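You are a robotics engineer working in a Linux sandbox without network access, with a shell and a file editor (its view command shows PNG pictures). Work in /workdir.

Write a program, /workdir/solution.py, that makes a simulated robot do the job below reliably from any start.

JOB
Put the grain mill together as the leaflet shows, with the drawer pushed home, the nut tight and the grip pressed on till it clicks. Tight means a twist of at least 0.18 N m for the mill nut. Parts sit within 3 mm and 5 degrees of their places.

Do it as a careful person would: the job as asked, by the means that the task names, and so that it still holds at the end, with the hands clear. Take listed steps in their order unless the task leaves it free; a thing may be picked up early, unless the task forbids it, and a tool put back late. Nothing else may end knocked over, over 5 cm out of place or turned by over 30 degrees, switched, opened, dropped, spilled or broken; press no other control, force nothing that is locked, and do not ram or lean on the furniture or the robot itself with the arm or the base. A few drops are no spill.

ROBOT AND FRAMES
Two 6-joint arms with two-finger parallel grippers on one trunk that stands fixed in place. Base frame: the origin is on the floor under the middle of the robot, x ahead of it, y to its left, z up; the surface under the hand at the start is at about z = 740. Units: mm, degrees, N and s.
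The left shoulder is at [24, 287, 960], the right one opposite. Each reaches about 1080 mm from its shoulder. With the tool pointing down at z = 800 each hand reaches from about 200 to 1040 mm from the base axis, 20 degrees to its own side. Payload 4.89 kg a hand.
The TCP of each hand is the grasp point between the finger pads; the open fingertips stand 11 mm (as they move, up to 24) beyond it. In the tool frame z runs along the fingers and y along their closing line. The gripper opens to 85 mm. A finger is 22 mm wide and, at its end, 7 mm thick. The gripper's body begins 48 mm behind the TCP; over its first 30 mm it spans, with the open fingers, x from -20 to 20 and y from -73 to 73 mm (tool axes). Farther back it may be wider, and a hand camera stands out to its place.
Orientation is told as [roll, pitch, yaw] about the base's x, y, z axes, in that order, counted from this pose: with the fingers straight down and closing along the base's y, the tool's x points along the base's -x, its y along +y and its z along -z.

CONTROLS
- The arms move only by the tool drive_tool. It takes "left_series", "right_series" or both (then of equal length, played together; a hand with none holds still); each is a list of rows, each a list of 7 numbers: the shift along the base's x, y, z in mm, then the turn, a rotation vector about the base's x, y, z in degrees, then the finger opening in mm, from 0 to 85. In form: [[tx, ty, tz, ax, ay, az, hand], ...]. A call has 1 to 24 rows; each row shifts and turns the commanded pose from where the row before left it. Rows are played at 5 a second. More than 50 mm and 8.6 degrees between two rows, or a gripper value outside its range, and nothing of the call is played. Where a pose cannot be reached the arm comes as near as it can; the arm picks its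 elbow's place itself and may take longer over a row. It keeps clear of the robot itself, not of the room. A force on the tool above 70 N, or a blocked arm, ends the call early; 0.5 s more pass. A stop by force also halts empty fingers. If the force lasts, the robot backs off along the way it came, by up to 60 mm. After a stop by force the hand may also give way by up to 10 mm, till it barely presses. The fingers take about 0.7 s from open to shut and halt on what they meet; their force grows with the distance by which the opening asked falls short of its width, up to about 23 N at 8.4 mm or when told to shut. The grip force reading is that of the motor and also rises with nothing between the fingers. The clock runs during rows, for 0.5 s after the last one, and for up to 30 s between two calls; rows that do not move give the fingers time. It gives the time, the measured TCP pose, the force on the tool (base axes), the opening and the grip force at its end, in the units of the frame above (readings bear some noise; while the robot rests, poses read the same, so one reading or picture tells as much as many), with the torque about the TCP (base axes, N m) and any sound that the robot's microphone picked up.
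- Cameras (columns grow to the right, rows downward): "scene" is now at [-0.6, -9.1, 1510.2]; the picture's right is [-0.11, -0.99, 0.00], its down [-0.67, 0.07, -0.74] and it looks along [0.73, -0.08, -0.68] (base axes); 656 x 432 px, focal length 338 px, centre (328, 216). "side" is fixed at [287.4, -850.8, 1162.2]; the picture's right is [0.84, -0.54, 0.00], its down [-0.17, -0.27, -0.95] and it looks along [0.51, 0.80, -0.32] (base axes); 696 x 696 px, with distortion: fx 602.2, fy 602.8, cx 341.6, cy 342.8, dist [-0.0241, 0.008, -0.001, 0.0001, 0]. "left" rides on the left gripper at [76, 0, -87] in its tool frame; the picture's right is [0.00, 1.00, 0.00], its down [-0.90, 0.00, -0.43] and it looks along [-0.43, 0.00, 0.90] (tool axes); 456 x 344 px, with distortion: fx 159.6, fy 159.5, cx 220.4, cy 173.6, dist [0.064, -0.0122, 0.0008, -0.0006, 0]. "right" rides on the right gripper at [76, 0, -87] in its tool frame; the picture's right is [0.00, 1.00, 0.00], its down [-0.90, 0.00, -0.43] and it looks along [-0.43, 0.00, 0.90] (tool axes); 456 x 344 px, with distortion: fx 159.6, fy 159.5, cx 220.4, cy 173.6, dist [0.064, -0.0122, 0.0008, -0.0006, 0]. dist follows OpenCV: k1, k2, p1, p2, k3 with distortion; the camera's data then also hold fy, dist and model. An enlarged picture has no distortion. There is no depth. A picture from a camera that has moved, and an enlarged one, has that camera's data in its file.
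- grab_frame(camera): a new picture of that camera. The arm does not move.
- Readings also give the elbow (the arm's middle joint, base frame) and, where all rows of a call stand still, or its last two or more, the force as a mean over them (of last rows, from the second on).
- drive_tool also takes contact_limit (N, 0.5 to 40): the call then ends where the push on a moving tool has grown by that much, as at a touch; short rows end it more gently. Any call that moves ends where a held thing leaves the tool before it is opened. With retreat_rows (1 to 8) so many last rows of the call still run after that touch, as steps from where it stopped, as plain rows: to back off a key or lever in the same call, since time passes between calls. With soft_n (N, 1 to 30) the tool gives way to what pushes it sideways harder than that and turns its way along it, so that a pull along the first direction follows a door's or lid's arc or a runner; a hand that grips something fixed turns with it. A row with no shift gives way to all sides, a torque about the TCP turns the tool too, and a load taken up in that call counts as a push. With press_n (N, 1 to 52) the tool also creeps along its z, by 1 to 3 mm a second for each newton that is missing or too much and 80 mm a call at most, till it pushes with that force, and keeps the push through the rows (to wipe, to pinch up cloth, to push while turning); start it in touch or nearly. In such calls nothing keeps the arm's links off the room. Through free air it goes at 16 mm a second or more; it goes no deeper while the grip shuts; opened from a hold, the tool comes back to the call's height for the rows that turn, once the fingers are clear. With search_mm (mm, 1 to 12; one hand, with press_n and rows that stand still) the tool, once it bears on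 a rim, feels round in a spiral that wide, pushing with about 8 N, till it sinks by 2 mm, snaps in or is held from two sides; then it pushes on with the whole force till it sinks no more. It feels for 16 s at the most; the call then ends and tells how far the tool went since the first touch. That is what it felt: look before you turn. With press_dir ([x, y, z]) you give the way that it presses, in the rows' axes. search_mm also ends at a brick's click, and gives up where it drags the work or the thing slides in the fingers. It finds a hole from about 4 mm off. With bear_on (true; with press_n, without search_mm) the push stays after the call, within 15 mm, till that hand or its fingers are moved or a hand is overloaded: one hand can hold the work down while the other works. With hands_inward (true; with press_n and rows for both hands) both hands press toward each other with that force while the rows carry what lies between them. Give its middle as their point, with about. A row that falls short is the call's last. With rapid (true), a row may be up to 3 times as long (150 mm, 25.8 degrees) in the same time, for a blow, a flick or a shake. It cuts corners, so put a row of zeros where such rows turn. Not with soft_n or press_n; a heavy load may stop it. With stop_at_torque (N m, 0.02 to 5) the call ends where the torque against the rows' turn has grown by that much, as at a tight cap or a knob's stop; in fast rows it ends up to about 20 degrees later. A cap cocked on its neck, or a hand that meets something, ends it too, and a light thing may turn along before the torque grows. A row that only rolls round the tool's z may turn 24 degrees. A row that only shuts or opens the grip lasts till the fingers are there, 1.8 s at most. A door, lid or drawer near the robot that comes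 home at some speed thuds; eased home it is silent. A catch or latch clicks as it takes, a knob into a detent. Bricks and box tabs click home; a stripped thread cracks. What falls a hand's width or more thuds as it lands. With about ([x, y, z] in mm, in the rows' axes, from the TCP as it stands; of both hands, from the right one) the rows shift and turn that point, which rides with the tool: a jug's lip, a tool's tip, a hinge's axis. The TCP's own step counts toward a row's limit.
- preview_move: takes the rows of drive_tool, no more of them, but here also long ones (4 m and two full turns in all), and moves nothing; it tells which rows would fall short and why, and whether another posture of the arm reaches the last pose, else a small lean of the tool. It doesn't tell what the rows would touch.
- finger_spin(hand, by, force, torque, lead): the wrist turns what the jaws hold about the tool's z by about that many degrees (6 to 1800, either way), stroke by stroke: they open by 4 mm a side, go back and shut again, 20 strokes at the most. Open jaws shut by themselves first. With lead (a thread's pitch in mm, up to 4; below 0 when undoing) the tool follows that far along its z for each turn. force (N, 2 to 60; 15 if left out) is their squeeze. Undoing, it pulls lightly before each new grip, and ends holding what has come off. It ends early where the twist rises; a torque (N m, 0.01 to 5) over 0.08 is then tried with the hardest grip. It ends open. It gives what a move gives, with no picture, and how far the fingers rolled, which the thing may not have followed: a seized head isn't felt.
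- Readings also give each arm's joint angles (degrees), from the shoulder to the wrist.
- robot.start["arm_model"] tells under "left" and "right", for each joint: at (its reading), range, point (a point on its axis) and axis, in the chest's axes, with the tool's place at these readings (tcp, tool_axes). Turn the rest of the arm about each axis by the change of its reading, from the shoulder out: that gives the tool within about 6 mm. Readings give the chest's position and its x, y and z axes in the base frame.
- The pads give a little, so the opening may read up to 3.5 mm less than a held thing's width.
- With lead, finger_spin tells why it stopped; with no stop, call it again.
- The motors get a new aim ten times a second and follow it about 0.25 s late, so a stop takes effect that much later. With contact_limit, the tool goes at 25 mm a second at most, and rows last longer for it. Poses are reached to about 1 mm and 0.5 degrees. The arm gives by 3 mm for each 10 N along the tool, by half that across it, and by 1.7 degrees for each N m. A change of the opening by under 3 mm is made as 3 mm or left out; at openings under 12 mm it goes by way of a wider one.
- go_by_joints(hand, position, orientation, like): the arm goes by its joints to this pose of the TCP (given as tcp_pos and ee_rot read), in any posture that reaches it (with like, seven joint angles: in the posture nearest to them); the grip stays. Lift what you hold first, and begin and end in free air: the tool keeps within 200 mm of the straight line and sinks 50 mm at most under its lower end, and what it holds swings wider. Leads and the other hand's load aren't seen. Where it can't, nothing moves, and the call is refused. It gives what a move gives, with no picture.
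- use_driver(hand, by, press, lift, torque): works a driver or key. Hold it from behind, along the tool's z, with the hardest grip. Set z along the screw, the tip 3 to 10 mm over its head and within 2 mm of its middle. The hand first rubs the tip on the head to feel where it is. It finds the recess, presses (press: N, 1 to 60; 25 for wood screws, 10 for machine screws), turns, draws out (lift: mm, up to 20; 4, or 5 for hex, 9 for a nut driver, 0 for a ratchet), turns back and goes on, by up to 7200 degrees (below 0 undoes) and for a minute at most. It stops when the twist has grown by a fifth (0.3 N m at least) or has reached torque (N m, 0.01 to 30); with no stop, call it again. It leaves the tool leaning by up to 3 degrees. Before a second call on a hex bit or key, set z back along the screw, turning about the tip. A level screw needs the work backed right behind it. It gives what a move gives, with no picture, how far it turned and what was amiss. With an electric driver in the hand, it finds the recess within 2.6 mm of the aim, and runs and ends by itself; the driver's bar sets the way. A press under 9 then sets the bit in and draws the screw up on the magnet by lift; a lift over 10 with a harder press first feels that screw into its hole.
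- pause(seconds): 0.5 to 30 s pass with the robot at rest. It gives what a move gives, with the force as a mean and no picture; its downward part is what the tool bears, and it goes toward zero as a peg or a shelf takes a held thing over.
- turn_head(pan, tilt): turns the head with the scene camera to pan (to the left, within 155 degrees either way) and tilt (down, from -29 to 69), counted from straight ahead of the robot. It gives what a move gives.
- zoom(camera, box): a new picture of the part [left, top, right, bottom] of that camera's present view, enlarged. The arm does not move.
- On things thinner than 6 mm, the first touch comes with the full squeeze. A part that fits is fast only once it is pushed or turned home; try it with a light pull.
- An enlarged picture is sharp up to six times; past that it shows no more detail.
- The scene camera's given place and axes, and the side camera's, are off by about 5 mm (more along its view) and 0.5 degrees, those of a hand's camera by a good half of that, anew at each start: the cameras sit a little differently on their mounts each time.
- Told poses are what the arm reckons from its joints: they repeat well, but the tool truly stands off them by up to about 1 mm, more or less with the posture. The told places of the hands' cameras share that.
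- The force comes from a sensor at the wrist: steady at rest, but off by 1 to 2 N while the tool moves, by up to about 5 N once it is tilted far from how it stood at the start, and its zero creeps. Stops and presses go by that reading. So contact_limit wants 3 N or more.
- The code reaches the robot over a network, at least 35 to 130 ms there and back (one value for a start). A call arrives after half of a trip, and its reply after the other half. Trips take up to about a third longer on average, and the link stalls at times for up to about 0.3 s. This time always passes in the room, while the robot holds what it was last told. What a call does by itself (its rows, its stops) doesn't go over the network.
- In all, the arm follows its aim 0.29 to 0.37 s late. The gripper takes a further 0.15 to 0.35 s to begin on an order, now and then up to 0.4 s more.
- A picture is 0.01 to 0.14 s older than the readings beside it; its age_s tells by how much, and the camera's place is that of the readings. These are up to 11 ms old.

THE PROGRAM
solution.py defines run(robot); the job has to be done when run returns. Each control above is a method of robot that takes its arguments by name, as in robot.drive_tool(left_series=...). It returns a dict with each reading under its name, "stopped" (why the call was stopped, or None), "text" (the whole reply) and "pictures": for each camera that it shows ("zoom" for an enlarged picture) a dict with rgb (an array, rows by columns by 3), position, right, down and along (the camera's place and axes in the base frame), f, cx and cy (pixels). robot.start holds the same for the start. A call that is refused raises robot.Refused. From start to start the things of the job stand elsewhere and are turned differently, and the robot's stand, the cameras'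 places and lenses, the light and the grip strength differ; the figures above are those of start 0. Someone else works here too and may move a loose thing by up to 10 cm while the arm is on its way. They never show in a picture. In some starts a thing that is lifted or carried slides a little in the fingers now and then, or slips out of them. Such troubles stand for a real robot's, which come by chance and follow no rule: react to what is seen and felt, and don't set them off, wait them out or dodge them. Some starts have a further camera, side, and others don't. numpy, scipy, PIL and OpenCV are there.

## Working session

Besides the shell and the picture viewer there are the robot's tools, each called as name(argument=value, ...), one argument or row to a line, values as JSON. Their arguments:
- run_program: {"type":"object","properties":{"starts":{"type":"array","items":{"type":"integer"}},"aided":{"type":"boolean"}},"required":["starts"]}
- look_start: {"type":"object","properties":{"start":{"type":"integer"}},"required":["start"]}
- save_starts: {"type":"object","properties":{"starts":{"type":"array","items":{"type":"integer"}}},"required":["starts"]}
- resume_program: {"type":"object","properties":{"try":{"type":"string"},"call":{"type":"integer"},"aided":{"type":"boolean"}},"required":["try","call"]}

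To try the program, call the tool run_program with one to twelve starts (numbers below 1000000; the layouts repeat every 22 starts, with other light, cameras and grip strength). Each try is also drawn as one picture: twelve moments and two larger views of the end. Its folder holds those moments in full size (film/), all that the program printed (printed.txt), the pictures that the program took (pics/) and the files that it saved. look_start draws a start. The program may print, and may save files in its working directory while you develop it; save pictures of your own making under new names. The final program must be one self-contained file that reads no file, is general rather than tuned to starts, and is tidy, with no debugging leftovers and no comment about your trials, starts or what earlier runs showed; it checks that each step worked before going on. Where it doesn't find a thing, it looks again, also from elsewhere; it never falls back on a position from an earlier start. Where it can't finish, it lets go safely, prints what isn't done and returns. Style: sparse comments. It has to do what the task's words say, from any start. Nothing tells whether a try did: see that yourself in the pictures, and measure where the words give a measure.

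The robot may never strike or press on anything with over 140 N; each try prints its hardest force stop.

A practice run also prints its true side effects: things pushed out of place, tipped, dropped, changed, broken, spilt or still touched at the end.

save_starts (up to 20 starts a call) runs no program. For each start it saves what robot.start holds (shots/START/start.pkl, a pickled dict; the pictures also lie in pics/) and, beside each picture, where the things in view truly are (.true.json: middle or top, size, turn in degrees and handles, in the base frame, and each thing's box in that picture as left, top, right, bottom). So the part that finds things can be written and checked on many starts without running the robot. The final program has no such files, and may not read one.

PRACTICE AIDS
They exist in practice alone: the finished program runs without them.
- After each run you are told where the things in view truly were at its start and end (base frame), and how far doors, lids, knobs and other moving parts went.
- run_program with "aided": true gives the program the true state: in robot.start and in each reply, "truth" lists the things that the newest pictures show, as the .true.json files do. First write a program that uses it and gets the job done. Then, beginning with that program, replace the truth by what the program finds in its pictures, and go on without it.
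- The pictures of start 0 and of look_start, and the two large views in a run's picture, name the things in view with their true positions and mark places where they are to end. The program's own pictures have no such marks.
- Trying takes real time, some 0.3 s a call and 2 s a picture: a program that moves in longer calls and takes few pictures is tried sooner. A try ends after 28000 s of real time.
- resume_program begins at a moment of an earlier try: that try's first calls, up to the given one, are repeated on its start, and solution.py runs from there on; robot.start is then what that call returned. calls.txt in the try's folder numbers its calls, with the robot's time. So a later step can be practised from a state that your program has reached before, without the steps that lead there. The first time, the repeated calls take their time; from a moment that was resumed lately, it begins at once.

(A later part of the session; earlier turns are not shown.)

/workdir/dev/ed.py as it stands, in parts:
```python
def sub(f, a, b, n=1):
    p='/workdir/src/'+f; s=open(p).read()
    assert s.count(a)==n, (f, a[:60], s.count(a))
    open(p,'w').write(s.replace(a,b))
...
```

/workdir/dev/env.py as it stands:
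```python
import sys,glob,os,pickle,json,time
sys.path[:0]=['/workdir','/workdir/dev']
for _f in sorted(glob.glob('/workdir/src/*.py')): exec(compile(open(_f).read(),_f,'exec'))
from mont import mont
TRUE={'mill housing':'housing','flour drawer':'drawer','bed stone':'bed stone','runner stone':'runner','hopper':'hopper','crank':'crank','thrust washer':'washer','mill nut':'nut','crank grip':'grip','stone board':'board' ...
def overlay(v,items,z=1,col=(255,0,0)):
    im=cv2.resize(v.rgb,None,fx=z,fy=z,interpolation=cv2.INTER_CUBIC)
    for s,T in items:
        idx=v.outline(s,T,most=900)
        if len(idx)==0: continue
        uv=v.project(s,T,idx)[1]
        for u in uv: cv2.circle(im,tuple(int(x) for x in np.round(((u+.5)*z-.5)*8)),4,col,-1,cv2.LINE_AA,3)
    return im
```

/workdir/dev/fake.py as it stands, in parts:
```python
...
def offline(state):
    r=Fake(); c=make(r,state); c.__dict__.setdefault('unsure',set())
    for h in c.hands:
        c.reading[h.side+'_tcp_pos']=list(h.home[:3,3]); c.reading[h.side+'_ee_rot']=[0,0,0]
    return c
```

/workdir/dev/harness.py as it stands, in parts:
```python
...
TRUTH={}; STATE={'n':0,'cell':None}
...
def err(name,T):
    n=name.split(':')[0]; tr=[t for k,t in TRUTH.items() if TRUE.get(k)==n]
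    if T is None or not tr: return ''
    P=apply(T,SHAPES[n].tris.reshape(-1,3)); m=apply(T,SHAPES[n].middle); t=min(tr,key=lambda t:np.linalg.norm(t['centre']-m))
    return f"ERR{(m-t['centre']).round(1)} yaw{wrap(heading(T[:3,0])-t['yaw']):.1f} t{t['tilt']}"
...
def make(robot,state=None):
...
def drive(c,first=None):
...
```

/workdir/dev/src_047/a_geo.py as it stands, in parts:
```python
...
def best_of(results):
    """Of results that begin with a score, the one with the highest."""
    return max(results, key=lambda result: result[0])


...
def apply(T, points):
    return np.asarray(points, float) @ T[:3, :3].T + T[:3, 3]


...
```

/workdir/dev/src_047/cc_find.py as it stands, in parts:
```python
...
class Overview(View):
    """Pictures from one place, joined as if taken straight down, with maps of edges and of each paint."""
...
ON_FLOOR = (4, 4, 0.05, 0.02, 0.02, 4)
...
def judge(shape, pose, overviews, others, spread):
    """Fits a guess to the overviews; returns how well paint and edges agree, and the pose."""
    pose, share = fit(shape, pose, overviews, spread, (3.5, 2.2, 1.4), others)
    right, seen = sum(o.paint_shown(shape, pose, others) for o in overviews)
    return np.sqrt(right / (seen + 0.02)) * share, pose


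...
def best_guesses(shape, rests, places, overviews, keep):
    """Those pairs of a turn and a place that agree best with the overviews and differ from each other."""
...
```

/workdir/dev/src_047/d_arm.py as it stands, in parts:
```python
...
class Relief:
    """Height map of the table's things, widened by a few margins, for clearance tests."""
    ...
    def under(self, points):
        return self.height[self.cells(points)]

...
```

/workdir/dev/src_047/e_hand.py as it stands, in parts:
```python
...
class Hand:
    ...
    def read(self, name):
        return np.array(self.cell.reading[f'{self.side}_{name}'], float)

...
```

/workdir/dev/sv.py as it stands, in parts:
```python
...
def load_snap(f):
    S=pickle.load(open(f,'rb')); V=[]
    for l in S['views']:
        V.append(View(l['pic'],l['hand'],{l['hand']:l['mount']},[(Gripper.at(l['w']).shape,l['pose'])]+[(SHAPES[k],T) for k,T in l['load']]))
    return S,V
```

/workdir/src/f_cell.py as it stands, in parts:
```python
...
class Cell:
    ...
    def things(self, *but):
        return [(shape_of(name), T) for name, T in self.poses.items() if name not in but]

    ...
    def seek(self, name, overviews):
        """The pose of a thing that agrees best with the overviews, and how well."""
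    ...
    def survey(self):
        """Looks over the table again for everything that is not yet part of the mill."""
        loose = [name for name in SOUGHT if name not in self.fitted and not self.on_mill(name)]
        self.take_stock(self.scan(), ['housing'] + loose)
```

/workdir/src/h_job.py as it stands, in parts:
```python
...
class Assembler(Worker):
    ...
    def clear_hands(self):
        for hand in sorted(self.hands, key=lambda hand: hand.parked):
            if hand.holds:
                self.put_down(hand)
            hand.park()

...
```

View /workdir/runs/052_start120/film.png

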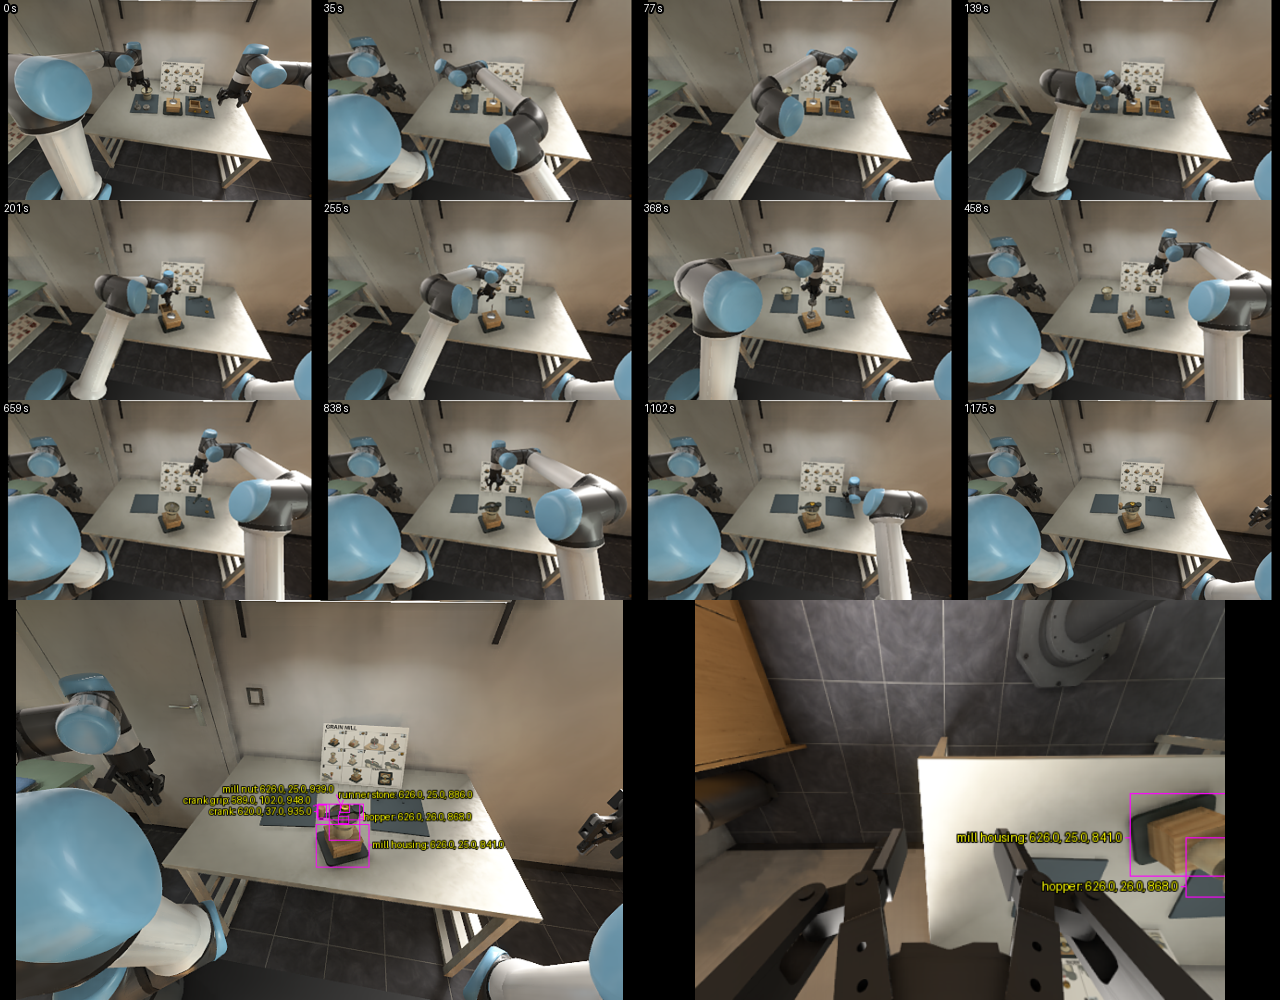

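View /workdir/runs/052_start120/snap_004_scan.jpg

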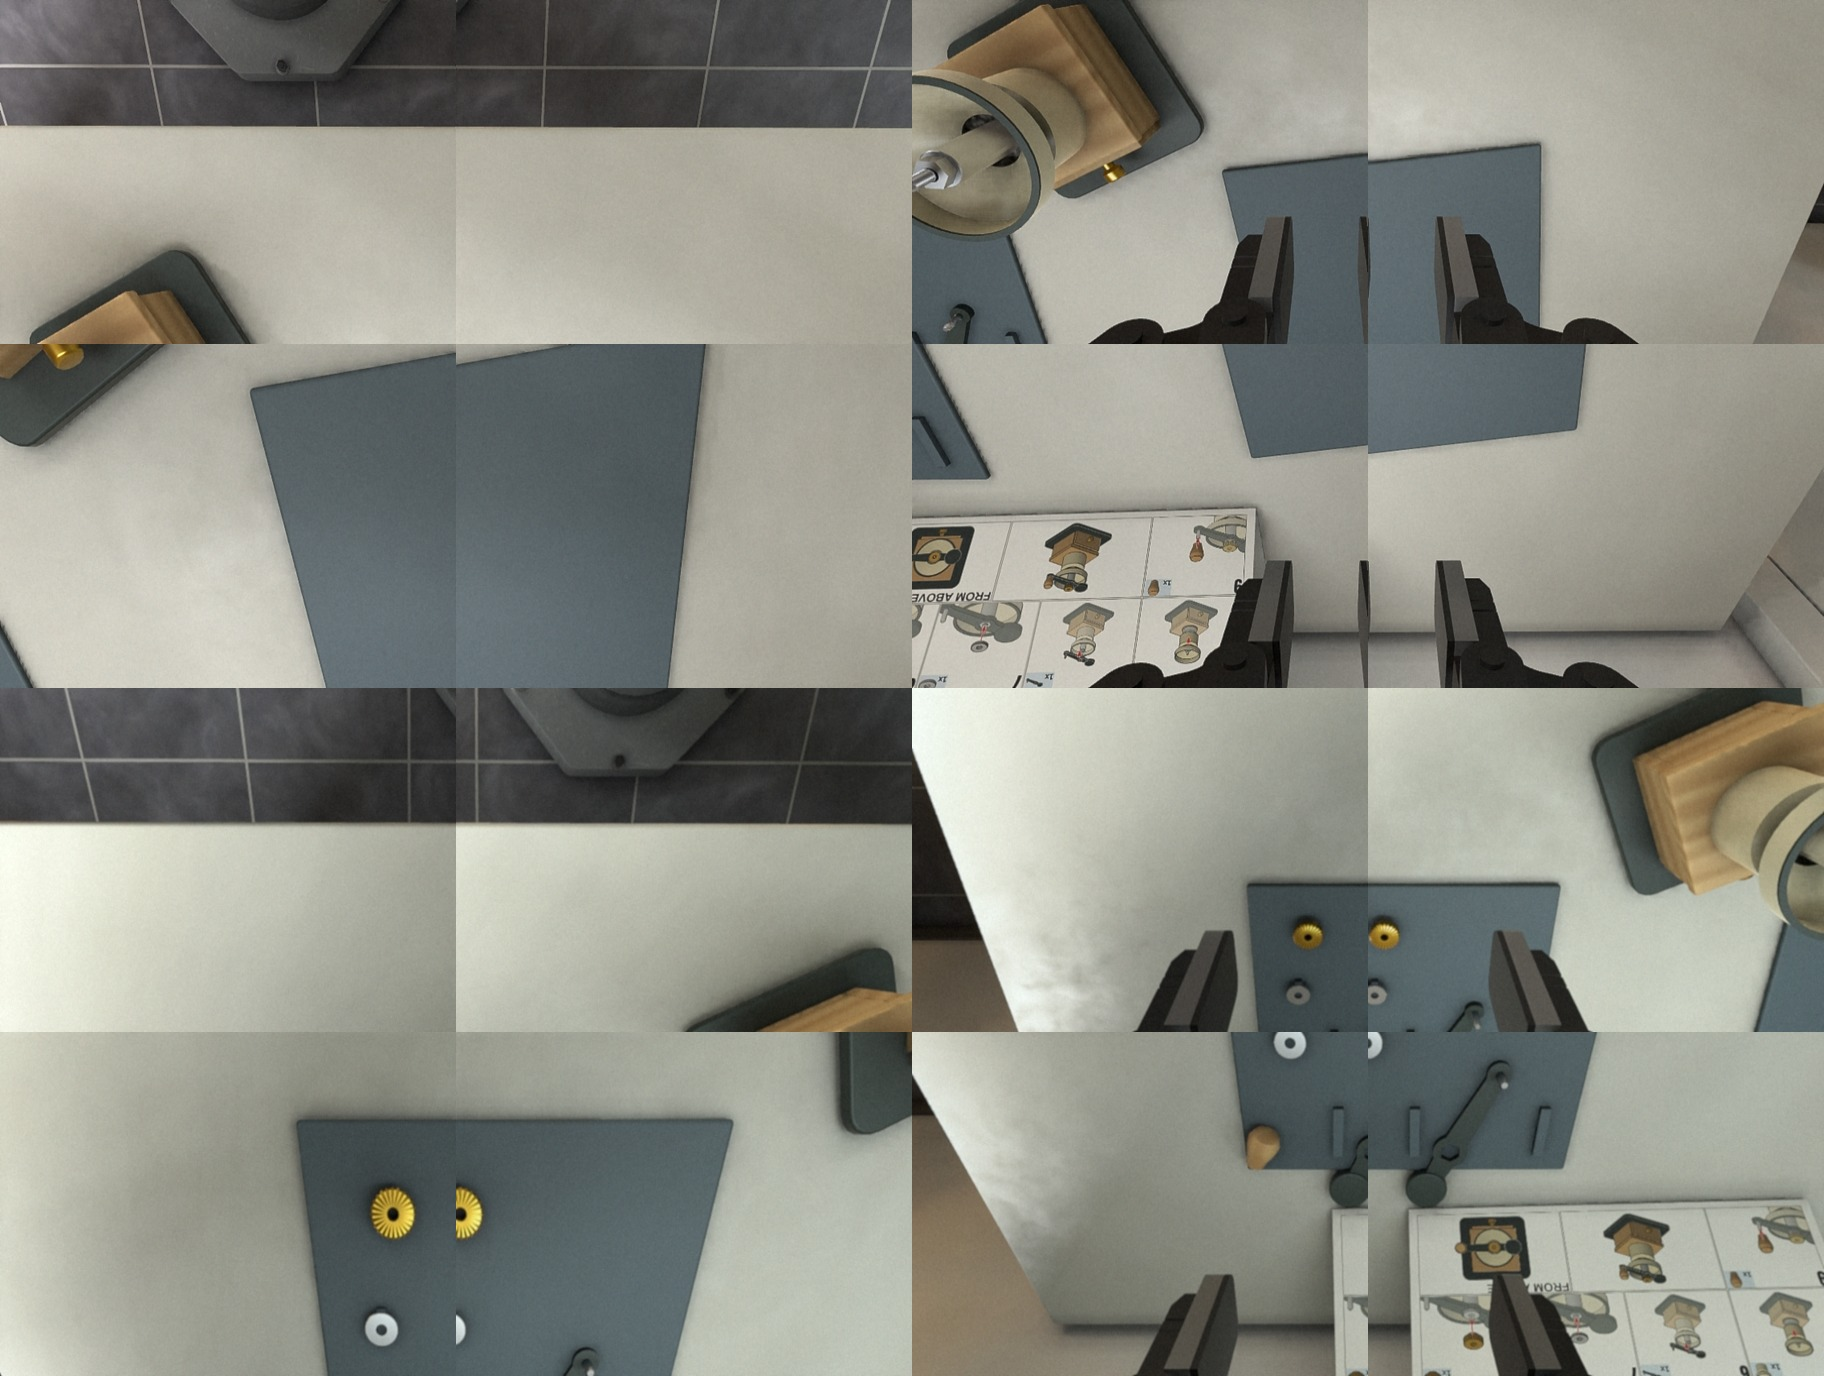

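```bash
cd /workdir; cat src/cc_find.py; cat dev/fake.py dev/sv.py
```

```text
# ---------------------------------------------------------------- finding things

# Warmth, greenness, lightness and grain of each paint against the table top: usual values, and how far they stray.
PAINTS = {'board': ((-0.2, 0.01, -0.63, 0.03), (0.09, 0.025, 0.35, 0.15)),
          'brass': ((1.05, 0.33, -0.6, 0.2), (0.4, 0.14, 0.8, 0.4)),
          'cream': ((0.125, 0.045, -0.3, 0.07), (0.08, 0.022, 0.5, 0.2)),
          'granite': ((0.045, -0.01, -0.45, 0.18), (0.1, 0.03, 0.45, 0.07)),
          'iron': ((-0.07, 0.043, -1.0, 0.1), (0.1, 0.025, 0.45, 0.3)),
          'paper': ((0.0, -0.01, 0.0, 0.05), (0.1, 0.04, 0.4, 0.3)),
          'steel': ((-0.05, -0.01, -0.3, 0.2), (0.1, 0.03, 0.7, 0.25)),
          'wood': ((0.48, 0.05, -0.5, 0.08), (0.16, 0.06, 0.7, 0.3)),
          'dark': ((0.0, 0.0, -2.0, 0.2), (1.0, 1.0, 1.0, 1.0))}
EDGE_BINS = 12


def blurred(image, sigma):
    return cv2.GaussianBlur(image.astype(np.float32), (0, 0), sigma)


def as_bytes(shares):
    return (shares * 255).astype(np.uint8)


class Overview(View):
    """Pictures from one place, joined as if taken straight down, with maps of edges and of each paint."""

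    def __init__(self, views, extent=480.0):
        eye = views[0].pose[:3, 3]
        frame, f = shift(*eye) @ turn('x', 180), eye[2] - TABLE
        maps, corners = [], []
        for v in views:
            lens = np.array([[v.f, 0, v.centre[0]], [0, v.f, v.centre[1]], [0, 0, 1]])
            maps.append(lens @ v.pose[:3, :3].T @ frame[:3, :3])
            rays = np.array([(x, y, 1) for x in (0, v.width) for y in (0, v.height)]) @ np.linalg.inv(maps[-1]).T
            corners.append(np.clip(f * rays[:, :2] / np.maximum(rays[:, 2:], 0.05), -extent, extent))
        low, size = np.vstack(corners).min(0), np.ceil(np.ptp(np.vstack(corners), axis=0)).astype(int) + 1
        to_ray = np.array([[1 / f, 0, low[0] / f], [0, 1 / f, low[1] / f], [0, 0, 1]])
        total, weight = np.zeros((size[1], size[0], 3), np.float32), np.full((size[1], size[0]), 1e-6, np.float32)
        for v, M in zip(views, maps):
            share = np.minimum(cv2.distanceTransform(v.clear_pixels(), cv2.DIST_L2, 3), 30)
            warp = partial(cv2.warpPerspective, M=M @ to_ray, dsize=tuple(size),
                           flags=cv2.INTER_LINEAR | cv2.WARP_INVERSE_MAP)
            share, rgb = warp(share), warp(blurred(v.rgb, max(0.3, 0.35 * v.f / f)))
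            total, weight = total + rgb * share[..., None], weight + share
        self.valid = cv2.erode((weight > 0.5).astype(np.uint8), np.ones((7, 7), np.uint8), borderValue=0) > 0
        cx, cy = -low - PIXEL_SHIFT
        picture = dict(rgb=(total / weight[..., None]).astype(np.uint8), f=f, cx=cx, cy=cy, position=eye,
                       right=frame[:3, 0], down=frame[:3, 1], along=frame[:3, 2])
        super().__init__(picture, 'down', {'down': np.eye(4)})
        self.edges = self.edge_maps()
        self.blank = cv2.distanceTransform((~self.valid | (self.edges.max(0) < 50)).astype(np.uint8), cv2.DIST_L2, 3)
        self.paints, self.cover = self.paint_maps(), None

    def within(self, uv, margin=3):
        return super().within(uv, margin) & self.valid[self.index(uv)]

    def paint_maps(self):
        logs = np.log(blurred(self.rgb, 1.0) + 4)
        light = logs.mean(2)
        table = np.median(logs[self.valid & (light > np.percentile(light[self.valid], 45))], 0)
        bare = (self.valid & (self.blank > 25) & (np.abs(light - table.mean()) < 0.4))[::4, ::4]
        cast = blurred((logs[::4, ::4] - table) * bare[..., None], 30) / (blurred(bare, 30) + 0.01)[..., None]
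        r, g, b = np.moveaxis(logs - table - cv2.resize(cast, light.shape[::-1]), 2, 0)
        grain = np.sqrt(np.maximum(blurred(light ** 2, 3) - blurred(light, 3) ** 2, 0))
        traits = r - b, g - (r + b) / 2, (r + g + b) / 3, grain
        return np.stack([as_bytes((1 + sum(((t - m) / s) ** 2 for t, m, s in zip(traits, *paint)) / 6) ** -3)
                         for paint in PAINTS.values()])

    def edge_maps(self):
        xx = yy = xy = 0
        grey = self.tone.mean(2)
        for layer in [grey] + [self.tone[..., k] - grey for k in range(3)]:
            gx, gy = (cv2.Sobel(layer, cv2.CV_32F, *d, scale=1 / 8) for d in ((1, 0), (0, 1)))
            xx, yy, xy = xx + blurred(gx * gx, 1), yy + blurred(gy * gy, 1), xy + blurred(gx * gy, 1)
        maps = []
        for a in np.arange(EDGE_BINS, dtype=np.float32) * 2 * np.pi / EDGE_BINS:
            along = np.maximum((xx - yy) * np.cos(a) + 2 * xy * np.sin(a), 0) / (xx + yy + FAINT_EDGE ** 2)
            maps.append(as_bytes(blurred(cv2.dilate(along ** 2, np.ones((3, 3), np.uint8)), 1.3)))
        return np.stack(maps)

    def screen(self, things, paint):
        """Notes how high the known things stand at each pixel: endlessly high where they could pass for the paint."""
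        eye, cover = self.pose[:3, 3], np.where(self.valid, -np.inf, np.inf).astype(np.float32)
        for shape, pose in things:
            tris, normals = apply(pose, shape.tris), shape.normals @ pose[:3, :3].T
            depth = np.einsum('ij,ij->i', normals, eye - tris[:, 0])
            corners = np.round(self.pixels(self.local(tris))).astype(np.int32)
            faces = np.full(cover.shape, -1, np.int32)
            for k in sorted(np.flatnonzero(depth > 0), key=tris[..., 2].max(1).__getitem__):
                cv2.fillConvexPoly(faces, corners[k], int(k))
            at = np.nonzero(faces >= 0)
            k, rays = faces[at], np.c_[(self.centre - np.c_[at[::-1]]) / self.f * [1, -1], np.ones(len(at[0]))]
            height = eye[2] - depth[k] / np.maximum((normals[k] * rays).sum(1), 1e-3)
            height = np.clip(height, tris[k, :, 2].min(1), tris[k, :, 2].max(1))
            cover[at] = np.maximum(cover[at], np.where(np.isin(shape.paint, (paint, 'paper'))[k], np.inf, height))
        self.cover = cv2.dilate(cover, np.ones((3, 3), np.uint8))

    def spots(self, paint, height, step, radius):
        """Grid cells over the table where the paint shows at that height, with edges nearby."""
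        shows = (self.paints[list(PAINTS).index(paint)] > 100) & (self.cover < TABLE) & (self.blank < radius)
        rows, columns = np.nonzero(shows[::2, ::2])
        rays = (2 * np.c_[columns, rows] - self.centre) / self.f * [1, -1]
        return np.round((self.pose[:2, 3] + rays * (self.pose[2, 3] - height)) / step).astype(int)

    def tally(self, shape, rest, places):
        """Paint found, paint in sight, edges found and edges in sight, with the shape at each of the places."""
        R, eye = rest[:3, :3], (self.pose[:3, 3] - places).astype(np.float32)

        def look(points):
            rays = points.astype(np.float32) - eye[:, None]
            at = self.index(np.float32(self.centre) + rays[..., :2] / rays[..., 2:] * np.float32([-self.f, self.f]))
            return at, rays, rays[..., 2] + np.float32(self.pose[2, 3]) > self.cover[at]

        def facing(points, normals):
            return np.maximum(unit(eye) @ normals.T, 0) * (eye @ normals.T > (points * normals).sum(1))

        skin, dots = shape.exposed(rest)
        points, normals = apply(rest, shape.skin[skin]), shape.normals[shape.skin_face[skin]] @ R.T
        at, _, free = look(points)
        weight = free * facing(points, normals) / len(skin)
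        paints = np.array([list(PAINTS).index(p) for p in shape.paint[shape.skin_face[skin]]])
        result = [(self.paints[(paints, *at)] * weight).sum(1) / 255, weight.sum(1)]

        points, t = apply(rest, shape.dots[dots]), (shape.tangents[dots] @ R.T).astype(np.float32)
        at, rays, free = look(points)
        sides = shape.sides[dots] @ R.T
        grazing = np.abs(unit(eye) @ sides.mean(1).T) < 0.3
        fronting = facing(points, sides[:, 0]) + facing(points, sides[:, 1]) > 0
        weight = free * np.where(shape.sharp[dots], fronting, grazing) / len(dots)
        run = t[:, :2] - rays[..., :2] * t[:, 2:] / rays[..., 2:]
        bins = np.round(np.arctan2(run[..., 0], run[..., 1]) * EDGE_BINS / np.pi).astype(int) % EDGE_BINS
        return np.array(result + [(self.edges[(bins, *at)] * weight).sum(1) / 255, weight.sum(1)])

    def paint_shown(self, shape, pose, others):
        """How much of the shape's surface is in sight, and how much of that has the right paint."""
        q, normals = self.local(apply(pose, shape.skin[:500])), shape.normals[shape.skin_face[:500]] @ pose[:3, :3].T
        area = -np.einsum('ij,ij->i', unit(q), normals @ self.pose[:3, :3])
        index = np.flatnonzero((area > 0.1) & self.within(self.pixels(q)))
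        index = index[~hidden(self.pose, q[index], [(shape, pose), *others])]
        paints = np.array([list(PAINTS).index(p) for p in shape.paint[shape.skin_face[index]]], int)
        right = self.paints[(paints, *self.index(self.pixels(q[index])))] / 255
        return np.array([right @ area[index], area[index].sum()]) / len(q)


def resting(shape, attitude):
    return shift(z=-apply(attitude, shape.tris.reshape(-1, 3))[:, 2].min()) @ attitude


# How each thing is sought: the paint that gives it away, that paint's height and its distance from the thing's
# anchor, the turns to try, and the anchor.
Look = namedtuple('Look', 'paint height reach turns anchor')
ON_FLOOR = (4, 4, 0.05, 0.02, 0.02, 4)
LOOKS = {'board': Look('board', 8, 40, range(0, 180, 4), (0, 0, 0)),
         'housing': Look('wood', 80, 40, range(0, 360, 6), (0, 0, 0)),
         'leaflet': Look('iron', 45, 20, range(-120, -59, 2), (121, -76, 0)),
         'hopper': Look('cream', 70, 20, [0], (0, 0, 47)),
         'drawer': Look('wood', 30, 15, range(0, 360, 6), (0, 45, 26)),
         'runner': Look('granite', 24, 12, [0, 20, 40], (0, 0, 10)),
         'bed stone': Look('granite', 24, 6, [0], (0, 0, 10)),
         'crank': Look('iron', 20, 6, range(0, 360, 5), (-48, 0, 5)),
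         'nut': Look('brass', 20, 6, [0], (0, 0, 8)),
         'grip': Look('wood', 24, 6, range(0, 360, 20), (0, 0, 25)),
         'washer': Look('steel', 16, 6, [0], (0, 0, 2))}


def turns_for(name, attitude, step):
    return [0] if name in ROUND and abs(attitude[2, 2]) > 0.99 else range(0, 360, step)


def judge(shape, pose, overviews, others, spread):
    """Fits a guess to the overviews; returns how well paint and edges agree, and the pose."""
    pose, share = fit(shape, pose, overviews, spread, (3.5, 2.2, 1.4), others)
    right, seen = sum(o.paint_shown(shape, pose, others) for o in overviews)
    return np.sqrt(right / (seen + 0.02)) * share, pose


def screened(overviews, others, paint):
    for o in overviews:
        o.screen([(shape, pose) for shape, pose in others if shape.high[2] > 2 * BOARD], paint)


def agreement(shape, rest, places, overviews):
    """How well the paint and how well the edges agree, with the shape at each of the places."""
    chunks = np.array_split(places, len(places) // 1500 + 1)
    right, seen, found, edges = np.hstack([sum(o.tally(shape, rest, c) for o in overviews) for c in chunks])
    return np.sqrt(right / (seen + 0.1)), found / (edges + 0.1)


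def best_guesses(shape, rests, places, overviews, keep):
    """Those pairs of a turn and a place that agree best with the overviews and differ from each other."""
    table = np.array([np.prod(agreement(shape, rest, places, overviews), 0) for rest in rests])
    guesses = []
    for k in np.argsort(-table, axis=None)[:3000]:
        guess = shift(*places[k % len(places)]) @ rests[k // len(places)]
        if not any(alike(guess, T, 7, 45) for T in guesses):
            guesses.append(guess)
            if len(guesses) == keep:
                break
    return guesses


def search(name, overviews, others, allowed, lie=0):
    """The pose of a thing that agrees best with the overviews, and how well. `others` bear it or hide it; `lie`
    picks one of its attitudes."""
    shape, look, attitude = SHAPES[name], LOOKS[name], ATTITUDES.get(name, [np.eye(4)])[lie]
    if lie:
        look = look._replace(reach=look.reach + 10, turns=turns_for(name, attitude, 8))
    step = 3.0 if shape.radius < 40 else 6.0 if name == 'board' else 4.0
    screened(overviews, others, look.paint)
    cells = np.vstack([o.spots(look.paint, TABLE + look.height, step, shape.radius) for o in overviews])
    if not len(cells):
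        return 0.0, None
    pad = int(look.reach / step)
    grid = np.zeros(np.ptp(cells, axis=0) + 2 * pad + 1, np.uint8)
    grid[tuple((cells - cells.min(0) + pad).T)] = 1
    cells = np.argwhere(Relief.widened(grid, pad)) + cells.min(0) - pad
    floor = Relief(others)
    places = np.c_[cells * step, floor.under(cells * step)]
    if shape.radius < 110:
        overhanging = np.c_[cells * step, floor.wide[-1][floor.cells(places)]]
        places = np.unique(np.vstack([places, overhanging]).round(1), axis=0)
    places = places[(places[:, 2] < TABLE + 3 * BOARD) & allowed(places)]
    if not len(places):
        return 0.0, None
    rests = [turn('z', a) @ resting(shape, attitude @ inverse(shift(*look.anchor))) for a in look.turns]
    if len(places) * len(rests) > 30000 and np.ptp(look.turns) > 90:
        rough = np.max([agreement(shape, rest, places, overviews)[0] for rest in rests[::len(rests) // 8]], 0)
        places = places[np.argsort(-rough)[:900]]
    guesses = best_guesses(shape, rests, places, overviews, 6)
    score, pose = best_of(judge(shape, T, overviews, others, ON_FLOOR) for T in guesses)
    if shape.radius < 110:
        for start in (pose, shift(z=5) @ pose):
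            askew, other = judge(shape, start, overviews, others, (4, 4, 2, 3, 3, 4))
            if askew > 1.12 * score:
                score, pose = askew / 1.12, other
    return score, pose


def rummage(name, overviews, others, allowed, near):
    """Like `search`, for a part near a point that may lie any way up, also on or against other things."""
    shape, look, rng = SHAPES[name], LOOKS[name], np.random.default_rng(0)
    screened(overviews, others, look.paint)
    grid = np.moveaxis(np.mgrid[-220:221:4, -220:221:4, 2:210:4], 0, -1).reshape(-1, 3) + (*near[:2], TABLE)
    grid = grid[allowed(grid)]
    shown, seen, size = 0, 0, min(shape.radius, 20 if name == 'crank' else 50)
    for o in overviews:
        at = o.index(o.pixels(o.local(grid)))
        paint = blurred(o.paints[list(PAINTS).index(look.paint)] * (o.cover < np.inf) * (o.blank < size), size / 2.5)
        shown, seen = shown + paint[at] * (grid[:, 2] > o.cover[at]), seen + (grid[:, 2] > o.cover[at])
    grid, places = grid[np.argsort(-shown / (seen + 1))[:20000]], []
    while len(grid) and len(places) < 60:
        places.append(grid[0])
        grid = grid[np.linalg.norm(grid - grid[0], axis=1) > size / 2]
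    places = np.array(places)
    overviews = sorted(overviews, key=lambda o: -o.within(o.pixels(o.local(places))).sum())[:5]
    spins = Rotation.random(300 if name in (*ROUND, 'runner') else 2500, 0).as_rotvec(degrees=True)
    rests = [nudged(np.eye(4), np.r_[0, 0, 0, spin]) @ inverse(shift(*look.anchor)) for spin in spins]
    guesses = best_guesses(shape, rests, places, overviews, 24)
    cube = np.array([*itertools.product((-1, 0, 1), repeat=3)])
    for scale, keep in ((1, 16), (0.7, 12), (0.45, 8), (0.3, 6)):
        for k, T in enumerate(guesses):
            middle, spins = apply(T, shape.middle), np.vstack([np.zeros(3), rng.normal(0, 9 * scale, (20, 3))])
            rests = [shift(*-middle) @ nudged(T, np.r_[0, 0, 0, spin], middle) for spin in spins]
            guesses[k] = best_guesses(shape, rests, middle + cube * scale * (2 + size / 6), overviews, 1)[0]
        guesses = sorted(guesses, key=lambda T: -np.prod(agreement(shape, T, np.zeros((1, 3)), overviews)))[:keep]
    results = [judge(shape, T, overviews, others, (4, 4, 4, 5, 5, 5)) for T in guesses]
    return best_of((score * (apply(T, shape.cloud)[:, 2].min() > TABLE - 6), T) for score, T in results)


def shade(view, points):
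    uv = view.pixels(view.local(points)).astype(np.float32)
    return np.log(cv2.remap(view.tone.mean(2), uv.reshape(len(uv), -1, 2), None, cv2.INTER_LINEAR,
                            borderMode=cv2.BORDER_REPLICATE)).reshape(uv.shape[:-1])


def furrows_aligned(pose, views):
    """The bed stone's pose, turned so that its furrows match (they repeat every 30 degrees), and their contrast."""
    def lines(*offsets):
        line = [(x, y, 20) for x in np.linspace(9, 24, 12) for y in offsets]
        return np.concatenate([apply(turn('z', a), line) for a in range(0, 360, 30)])

    poses = np.array([pose @ turn('z', a) for a in np.arange(-15, 15, 0.5)])
    lands, furrows = placed(poses, lines(3.6, 6.1)), placed(poses, lines(4.5, 5.2))
    contrast = sum(shade(view, lands).mean(1) - shade(view, furrows).mean(1) for view in views)
    return poses[np.argmax(contrast)], contrast.max() / len(views)


def notch_evidence(pose, view, others):
    """For each of the six ways the slot may run: how much darker its mouth is than the stone, and how well it shows."""
    def wall(places):
        return np.array([(np.sqrt(29.1 ** 2 - y ** 2), y, z) for y, z in places])

    inside = wall(itertools.product(np.linspace(-2.7, 2.7, 7), (1.6, 2.3, 3, 3.7)))
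    around_it = wall([*itertools.product((-5, -4.4, 4.4, 5), (1.5, 2.5, 3.5, 4.5)),
                      *itertools.product(np.linspace(-4, 4, 9), (5.6, 6.2))])
    in_front = others + view.blockers
    dark, shown = np.zeros(6), np.zeros(6)
    for k in range(12):
        T = pose @ turn('z', 30 * k)
        q = view.local(apply(T, around_it))
        facing = unit(view.pose[:3, 3] - apply(T, (29, 0, 2))) @ T[:3, 0]
        if facing > 0.3 and view.within(view.pixels(q)).all() and not hidden(view.pose, q, in_front).any():
            tries = np.array([T @ turn('z', a) @ shift(z=z) for a in (-1.2, 0, 1.2) for z in (-0.6, 0, 0.6)])
            stone = np.percentile(shade(view, placed(tries, around_it)), 25, 1)
            mouth = np.percentile(shade(view, placed(tries, inside)), 75, 1)
            dark[k % 6], shown[k % 6] = (stone - mouth).max(), facing
    return dark, shown
exec(open('/workdir/dev/harness.py').read())
class Fake:
    class Refused(Exception): pass
    def __init__(s,k=0): s.start=dict(pickle.load(open(f'/workdir/shots/{k}/start.pkl','rb')))
def log(*a): print(*a)
def snap(*a): pass
def offline(state):
    r=Fake(); c=make(r,state); c.__dict__.setdefault('unsure',set())
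    for h in c.hands:
        c.reading[h.side+'_tcp_pos']=list(h.home[:3,3]); c.reading[h.side+'_ee_rot']=[0,0,0]
    return c
exec(open('/workdir/dev/env.py').read())
def load(run,s):
    S=pickle.load(open(f'/workdir/runs/{run}_start{s}/survey.pkl','rb')); m=S.get('mounts',{'left':np.eye(4),'right':np.eye(4)})
    V=[View(l['pic'],l['hand'],m,[(Gripper.at(l['w']).shape,l['pose'])]) for l in S['views']]
    return S,V
def true_pose(t):
    n=TRUE[t['name']]; s=SHAPES[n]
    return shift(*t['centre'])@turn('z',t['yaw'])@shift(*-s.middle)
def load_snap(f):
    S=pickle.load(open(f,'rb')); V=[]
    for l in S['views']:
        V.append(View(l['pic'],l['hand'],{l['hand']:l['mount']},[(Gripper.at(l['w']).shape,l['pose'])]+[(SHAPES[k],T) for k,T in l['load']]))
    return S,V
```

```bash
cd /workdir; sed -n 1,189p src/d_arm.py | grep -n "class Relief" -A75
```

```text
130:class Relief:
131-    """Height map of the table's things, widened by a few margins, for clearance tests."""
132-    CELL, ORIGIN, SIZE = 1.5, np.array([150.0, -900.0]), (800, 1200)
133-    MARGINS = (2.0, 5.0, 10.0, 20.0)
134-
135-    def __init__(self, things):
136-        height = np.full(self.SIZE, TABLE, np.float32)
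137-        tris = np.vstack([np.empty((0, 3, 3))] + [apply(T, s.tris[s.normals @ T[2, :3] > 1e-3]) for s, T in things])
138-        cells = np.round((tris[..., 1::-1] - self.ORIGIN[::-1]) / self.CELL * 16).astype(np.int32)
139-        tops = tris[..., 2].max(1)
140-        for i in np.argsort(tops):
141-            cv2.fillConvexPoly(height, cells[i], float(tops[i]), cv2.LINE_8, 4)
142-        self.height = height
143-
144-    @cached_property
145-    def wide(self):
146-        return [self.widened(self.height, m / self.CELL) for m in self.MARGINS]
147-
148-    @cached_property
149-    def domes(self):
150-        coarse = cv2.dilate(self.height, np.ones((5, 5), np.uint8))[::4, ::4]
151-        return np.max([self.widened(coarse, r / (4 * self.CELL)) + np.sqrt(BALL ** 2 - max(r - 12, 0) ** 2)
152-                       for r in (24, 36, 48, 60)], 0)
153-
154-    @staticmethod
155-    def widened(height, cells):
156-        size = 2 * max(1, round(cells)) + 1
157-        return cv2.dilate(height, cv2.getStructuringElement(cv2.MORPH_ELLIPSE, (size, size)))
158-
159-    def cells(self, points, step=1):
160-        ij = np.nan_to_num((points[..., :2] - self.ORIGIN) / (self.CELL * step) + 0.5).astype(int)
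161-        return np.clip(ij[..., 0], 0, self.SIZE[0] // step - 1), np.clip(ij[..., 1], 0, self.SIZE[1] // step - 1)
162-
163-    def under(self, points):
164-        return self.height[self.cells(points)]
165-
166-    def room(self, points, lift=1.0):
167-        """The widest margin that each stack of points keeps; `lift` scales the margin asked for below them."""
168-        ij, room = self.cells(points), np.zeros(points.shape[:-2])
169-        if not points.shape[-2]:
170-            return room + self.MARGINS[-1]
171-        for margin, height in zip(self.MARGINS, self.wide):
172-            room = np.where((points[..., 2] - height[ij]).min(-1) >= max(lift * margin, 0.7), margin, room)
173-        return room
174-
175-    def rise_needed(self, points):
176-        """How far each stack of points has to rise to pass safely; below zero where it could sink."""
177-        return (self.wide[2][self.cells(points)] + 16 - points[..., 2]).max(-1)
178-
179-    def ball_room(self, centres):
180-        return (centres[..., 2] - self.domes[self.cells(centres, 4)]).min(-1)
181-
182-
183-def least_distance(a, b):
184-    """Between two sets of points, for stacks of sets."""
185-    return np.linalg.norm(a[..., :, None, :] - b[..., None, :, :], axis=-1).min((-1, -2))
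186-
187-
188-def placed(T, points):
189-    return points @ np.swapaxes(T[..., :3, :3], -1, -2) + T[..., None, :3, 3]
```

```bash
cd /workdir; cat src/c_see.py; cat dev/t_find2.py
```

```text
# ---------------------------------------------------------------- pictures

PIXEL_SHIFT = -0.5
FAINT_EDGE = 3.0


def hidden(eye, q, things, slack=1.0):
    """Which points (in the eye's frame) lie behind one of the (shape, pose) things."""
    covered = np.zeros(len(q), bool)
    rays = unit(q)
    ends = (q - slack * rays).astype(np.float32)
    for shape, pose in things:
        T = inverse(eye) @ pose
        middle = apply(T, shape.middle)
        near = np.flatnonzero(~covered & (np.linalg.norm(np.cross(rays, middle), axis=1) < shape.radius))
        if not len(near):
            continue
        tris, normals = apply(T, shape.tris), shape.normals @ T[:3, :3].T
        offset = np.einsum('ij,ij->i', normals, tris[:, 0])
        tris, normals, offset = tris[offset < 0], normals[offset < 0], offset[offset < 0]
        hit = ends[near] @ normals.T.astype(np.float32) < offset
        for a, b in ((1, 0), (2, 1), (0, 2)):
            hit &= ends[near] @ np.cross(tris[:, a], tris[:, b]).T.astype(np.float32) >= 0
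        covered[near] = hit.any(1)
    return covered


class View:
    """An enlarged picture with its camera; `mounts` holds each camera's correction."""

    def __init__(self, picture, camera, mounts, blockers=()):
        self.rgb = np.asarray(picture['rgb'])
        self.height, self.width = self.rgb.shape[:2]
        self.f, self.centre = float(picture['f']), np.array([picture['cx'], picture['cy']], float) + PIXEL_SHIFT
        self.told = shift(*picture['position'])
        axes = np.array([picture['right'], picture['down'], picture['along']], float).T
        self.told[:3, :3] = Rotation.from_matrix(axes).as_matrix()
        self.camera, self.mounts, self.blockers = camera, mounts, list(blockers)
        self.tone = np.sqrt(cv2.GaussianBlur(self.rgb.astype(np.float32), (0, 0), 0.7) + 6) * 20

    @property
    def pose(self):
        return self.told @ self.mounts[self.camera]

    def local(self, points):
        return apply(inverse(self.pose), points)

    def pixels(self, q):
        return self.centre + self.f * q[..., :2] / np.maximum(q[..., 2:], 1e-3)

    def within(self, uv, margin=3):
        return (uv > margin).all(-1) & (uv[..., 0] < self.width - 1 - margin) & (uv[..., 1] < self.height - 1 - margin)

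    def index(self, uv):
        ij = (uv + 0.5).astype(np.int32)
        return np.clip(ij[..., 1], 0, self.height - 1), np.clip(ij[..., 0], 0, self.width - 1)

    def silhouette(self, things, grow=0):
        mask = np.zeros((self.height, self.width), np.uint8)
        for shape, pose in things:
            q = self.local(apply(pose, shape.tris))
            for corners in self.pixels(q[(q[..., 2] > 22).all(1)]):
                cv2.fillConvexPoly(mask, np.round(np.clip(corners, -9000, 9000)).astype(np.int32), 1)
        return cv2.dilate(mask, np.ones((2 * grow + 1,) * 2, np.uint8)) > 0

    def clear_pixels(self):
        clear = ~self.silhouette(self.blockers, 8)
        clear[[0, -1]] = clear[:, [0, -1]] = False
        return clear.astype(np.uint8)

    def outline(self, shape, pose, others=(), most=500):
        """Indices of the shape's edge points that this view should show."""
        T = inverse(self.pose) @ pose
        q = apply(T, shape.dots)
        facing = np.einsum('nkj,nj->nk', shape.sides @ T[:3, :3].T, q) < 0
        shown = np.where(shape.sharp, facing.any(1), facing[:, 0] != facing[:, 1])
        index = np.flatnonzero(shown & (q[:, 2] > 20) & self.within(self.pixels(q)))
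        if len(index) > 2 * most:
            index = index[np.linspace(0, len(index) - 1, 2 * most).astype(int)]
        in_front = [(shape, pose), *others, *(blocker for blocker in self.blockers if blocker[0] is not shape)]
        index = index[~hidden(self.pose, q[index], in_front)]
        return index[np.linspace(0, len(index) - 1, min(most, len(index))).astype(int)]

    def project(self, shape, pose, index):
        """Camera points, pixels, picture normals and picture lengths of the indexed edge points."""
        T = inverse(self.pose) @ pose
        q, t = apply(T, shape.dots[index]), shape.tangents[index] @ T[:3, :3].T
        run = t[:, :2] - q[:, :2] * t[:, 2:] / q[:, 2:]
        normal = unit(np.c_[-run[:, 1], run[:, 0]])
        return q, self.pixels(q), normal, np.minimum(np.linalg.norm(run, axis=1), 1) * shape.span[index]

    def steps_across(self, uv, normal, reach):
        """Offsets along each normal, and the strength of the picture's edge where it peaks there."""
        count = int(np.ceil(reach)) + 2
        offsets = np.arange(-count, count + 1.0)
        sideways = np.c_[normal[:, 1], -normal[:, 0]]
        line = uv[:, None] + offsets[None, :, None] * normal[:, None]
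        profile = sum(cv2.remap(self.tone, (line + s * sideways[:, None]).astype(np.float32), None, cv2.INTER_LINEAR,
                                borderMode=cv2.BORDER_REPLICATE) for s in (-2, -0.7, 0.7, 2)) / 4
        change = (profile[:, 2:] - profile[:, :-2]) / 2
        grey = change.mean(2)
        slope = np.sqrt(grey ** 2 + 3 * ((change - grey[..., None]) ** 2).mean(2))
        before, here, after = slope[:, :-2], slope[:, 1:-1], slope[:, 2:]
        peak = (here >= before) & (here > after)
        exact = offsets[2:-2] + np.where(peak, 0.5 * (before - after) / np.minimum(before - 2 * here + after, -1e-6), 0)
        return exact, np.where(peak, here ** 2 / (here ** 2 + FAINT_EDGE ** 2), 0)

    def match(self, shape, pose, index, reach):
        """For each edge point: miss (mm), weight, and the direction in which moving it closes the miss."""
        q, uv, normal, length = self.project(shape, pose, index)
        scale = q[:, 2] / self.f
        sigma = np.maximum(reach / scale, 1.0)[:, None]
        offsets, strength = self.steps_across(uv, normal, min(2.5 * sigma.max(), 45))
        merit = strength * np.exp(-0.5 * (offsets / sigma) ** 2)
        best = (np.arange(len(q)), merit.argmax(1))
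        pull = np.c_[normal, -np.einsum('ij,ij->i', normal, q[:, :2]) / q[:, 2]]
        return offsets[best] * scale, merit[best], length, pull, q


def fit(shape, pose, views, spread, reaches=(3, 2, 1.2, 0.7, 0.4), others=(), axes=np.eye(3), mount_spread=None):
    """Moves the shape onto the views' edges. `spread` is how far it may be off along and about `axes`; with
    `mount_spread` the camera's mount is corrected too. Returns the pose and the share of its edges that show."""
    prior = np.diag(1 / np.square(np.r_[spread, [1e-4] * 6 if mount_spread is None else mount_spread]))
    basis, moved, share = np.kron(np.eye(2), axes), np.zeros(12), 0.0
    for k, reach in enumerate(np.repeat(reaches, 2)):
        if k % 4 == 0:
            shown = [view.outline(shape, pose, others) for view in views]
        middle = apply(pose, shape.middle)
        H, g, found, total = prior.copy(), -prior @ moved, 0.0, 1e-9
        for view, index in zip(views, shown):
            if len(index) < 5:
                continue
            miss, merit, length, pull, q = view.match(shape, pose, index, reach)
            push = pull @ view.pose[:3, :3].T
            J = np.c_[np.c_[push, np.radians(np.cross(apply(view.pose, q) - middle, push))] @ basis,
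                      -pull, -np.radians(np.cross(q, pull))]
            H += J.T @ (J * (merit * length)[:, None])
            g += J.T @ (merit * length * miss)
            found, total = found + merit @ length, total + length.sum()
        step = np.linalg.solve(H, g)
        moved += step
        pose, share = nudged(pose, basis @ step[:6], middle), found / total
        if mount_spread is not None:
            views[0].mounts[views[0].camera] = views[0].mounts[views[0].camera] @ nudged(np.eye(4), step[6:])
    return pose, share
exec(open('/workdir/dev/ov.py').read())
def log(*a): pass
def err(*a): return ''
for f in sys.argv[1:]:
    S,V=load_snap(f); st=pickle.load(open(os.path.dirname(f)+'/state_before_drawer.pkl','rb'))
    for v in V: v.mounts=st['mounts']
    t0=time.time(); O=[Overview(V[i:i+4]) for i in range(0,16,4)]
    c=Cell.__new__(Cell); c.poses={}; c.fitted=[]; c.unsure=set(); c.lost={}; line=[]
    for key in ('housing',)+SOUGHT:
        n=key.split(':')[0]; sc,T=c.seek(key,O)
        if sc<SURE: line.append(f'{key}:NONE {sc:.2f}'); continue
        c.poses[key]=T; m=apply(T,SHAPES[n].middle)
        tr=[t_ for k,t_ in S['truth'].items() if TRUE.get(k)==n or (n=='rests' and k=='crank board')]
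        if not tr: continue
        t_=min(tr,key=lambda t:np.linalg.norm(t['centre']-m))
        if n in('board','rests'): m=np.r_[T[:2,3],t_['centre'][2]]
        e=np.linalg.norm(t_['centre']-m)
        ey=wrap(heading(T[:3,0])-t_['yaw'],180 if n in('board','housing') else 360) if n in('board','leaflet','drawer','crank','rests','housing') else 0
        line.append(f"{key[:3]} {sc*100:.0f}"+(f" BAD{np.round(m-t_['centre']).astype(int)}{ey:.0f}" if e>5 or abs(ey)>5 else ''))
    print(f[5:16],f'{time.time()-t0:.0f}s',' '.join(line),flush=True)
```

```bash
cd /workdir; export OMP_NUM_THREADS=1; cat > dev/t_bury.py <<'E'
exec(open('/workdir/dev/fake.py').read())
exec(open('/workdir/dev/sv.py').read().split('\n',1)[1])
for f,st in (('snap_004_scan','setback312'),('snap_006_scan','setback340'),('snap_009_scan','setback368')):
    c=offline(f'/workdir/runs/052_start120/state_{st}.pkl')
    S,V=load_snap(f'/workdir/runs/052_start120/{f}.pkl'); TRUTH.update(S['truth'])
    O=[Overview(V[i:i+4]) for i in range(0,16,4)]
    c.lost={}; c.unsure={'crank'}
    t0=time.time(); sc,T=c.seek('crank',O); print(f,round(sc,2),err('crank',T),round(time.time()-t0,1))
E
python dev/t_bury.py
python - <<'E'
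exec(open('/workdir/dev/ed.py').read())
sub('cc_find.py',"""    guesses = best_guesses(shape, rests, places, overviews, 6)
    score, pose = best_of(judge(shape, T, overviews, others, ON_FLOOR) for T in guesses)
    if shape.radius < 110:
""","""    guesses = best_guesses(shape, rests, places, overviews, 20)
    if loose:
        guesses = [T for T in guesses if not floor.buries(apply(T, shape.cloud))] or guesses
    score, pose = best_of(judge(shape, T, overviews, others, ON_FLOOR) for T in guesses[:6])
    if loose:
""")
sub('cc_find.py',"""    floor = Relief(others)
    places = np.c_[cells * step, floor.under(cells * step)]
    if shape.radius < 110:
""","""    floor, loose = Relief(others), name in ATTITUDES
    places = np.c_[cells * step, floor.under(cells * step)]
    if loose:
""")
sub('d_arm.py',"""    def room(self, points, lift=1.0):
""","""    def buries(self, points):
        \"\"\"Whether much of a part would lie inside other things.\"\"\"
        return np.mean(points[:, 2] < self.under(points) - 15) > 0.25

    def room(self, points, lift=1.0):
""")
E
python dev/t_bury.py; python -c "
exec(open('/workdir/dev/env.py').read())
print({k:round(s.radius) for k,s in SHAPES.items()})"
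```

```text
snap_004_scan 0.49 ERR[ 2.7  1.5 -8. ] yaw0.6 t0 9.6
snap_006_scan 0.42 ERR[117.3 -30.1   0.7] yaw-155.9 t0 10.2
snap_009_scan 0.54 ERR[120.  -19.7  -8.1] yaw-146.7 t0 10.3
snap_004_scan 0.49 ERR[ 2.7  1.5 -8. ] yaw0.6 t0 10.1
snap_006_scan 0.54 ERR[0.6 0.4 0.6] yaw0.6 t0 10.1
snap_009_scan 0.5 ERR[ 2.7  1.3 -8. ] yaw0.6 t0 10.4
{'housing': 151, 'drawer': 77, 'bed stone': 31, 'runner': 51, 'hopper': 71, 'crank': 84, 'washer': 13, 'nut': 16, 'grip': 22, 'rests': 104, 'leaflet': 267, 'board': 177}
```

```bash
cd /workdir; cat > solution.py <<'E'
exec(open('/workdir/dev/harness.py').read())
def run(robot):
    def first(c):
        c.clear_hands(); c.survey()
    drive(make(robot,'/workdir/runs/051_start120/state_setback409.pkl'), first)
E
```

```text
(no output)
```

resume_program(
  try="051_start120",
  call=409,
  aided=true,
)

```text
start 120: the program ran to its end; ended at 1395 s after 296 calls; force stops 0; side effects: none; picture: runs/053_start120/film.png
truly, at the start (base frame, mm): mill housing middle [790.0, 22.0, 841.0], turned 95.0 degrees; bed stone middle [747.0, 252.0, 758.0], turned -177.0 degrees; runner stone middle [738.0, 330.0, 790.0], turned -83.0 degrees; hopper middle [895.0, 279.0, 795.0], turned 99.0 degrees; crank middle [955.0, -188.0, 770.0], turned 118.0 degrees; thrust washer middle [855.0, -280.0, 758.0], turned -90.0 degrees; flour drawer middle [803.0, -165.0, 774.0], turned -90.0 degrees; crank grip middle [951.0, -315.0, 761.0], turned -20.0 degrees; mill nut middle [776.0, -268.0, 756.0], turned 12.0 degrees; stone board middle [819.0, 280.0, 744.0], turned -83.0 degrees
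truly, at the end (base frame, mm): mill housing middle [626.0, 26.0, 841.0], turned 116.0 degrees; runner stone middle [626.0, 26.0, 886.0], turned -124.0 degrees; hopper middle [626.0, 26.0, 868.0], turned 67.0 degrees; crank middle [620.0, 38.0, 935.0], turned 115.0 degrees; thrust washer middle [626.0, 26.0, 930.0], turned -81.0 degrees; flour drawer middle [641.0, 32.0, 780.0], turned 116.0 degrees; crank grip middle [590.0, 103.0, 949.0], turned -51.0 degrees; mill nut middle [626.0, 26.0, 940.0], turned -64.0 degrees
Setback: the crank slipped out of the fingers.
DONE 1394.8
```

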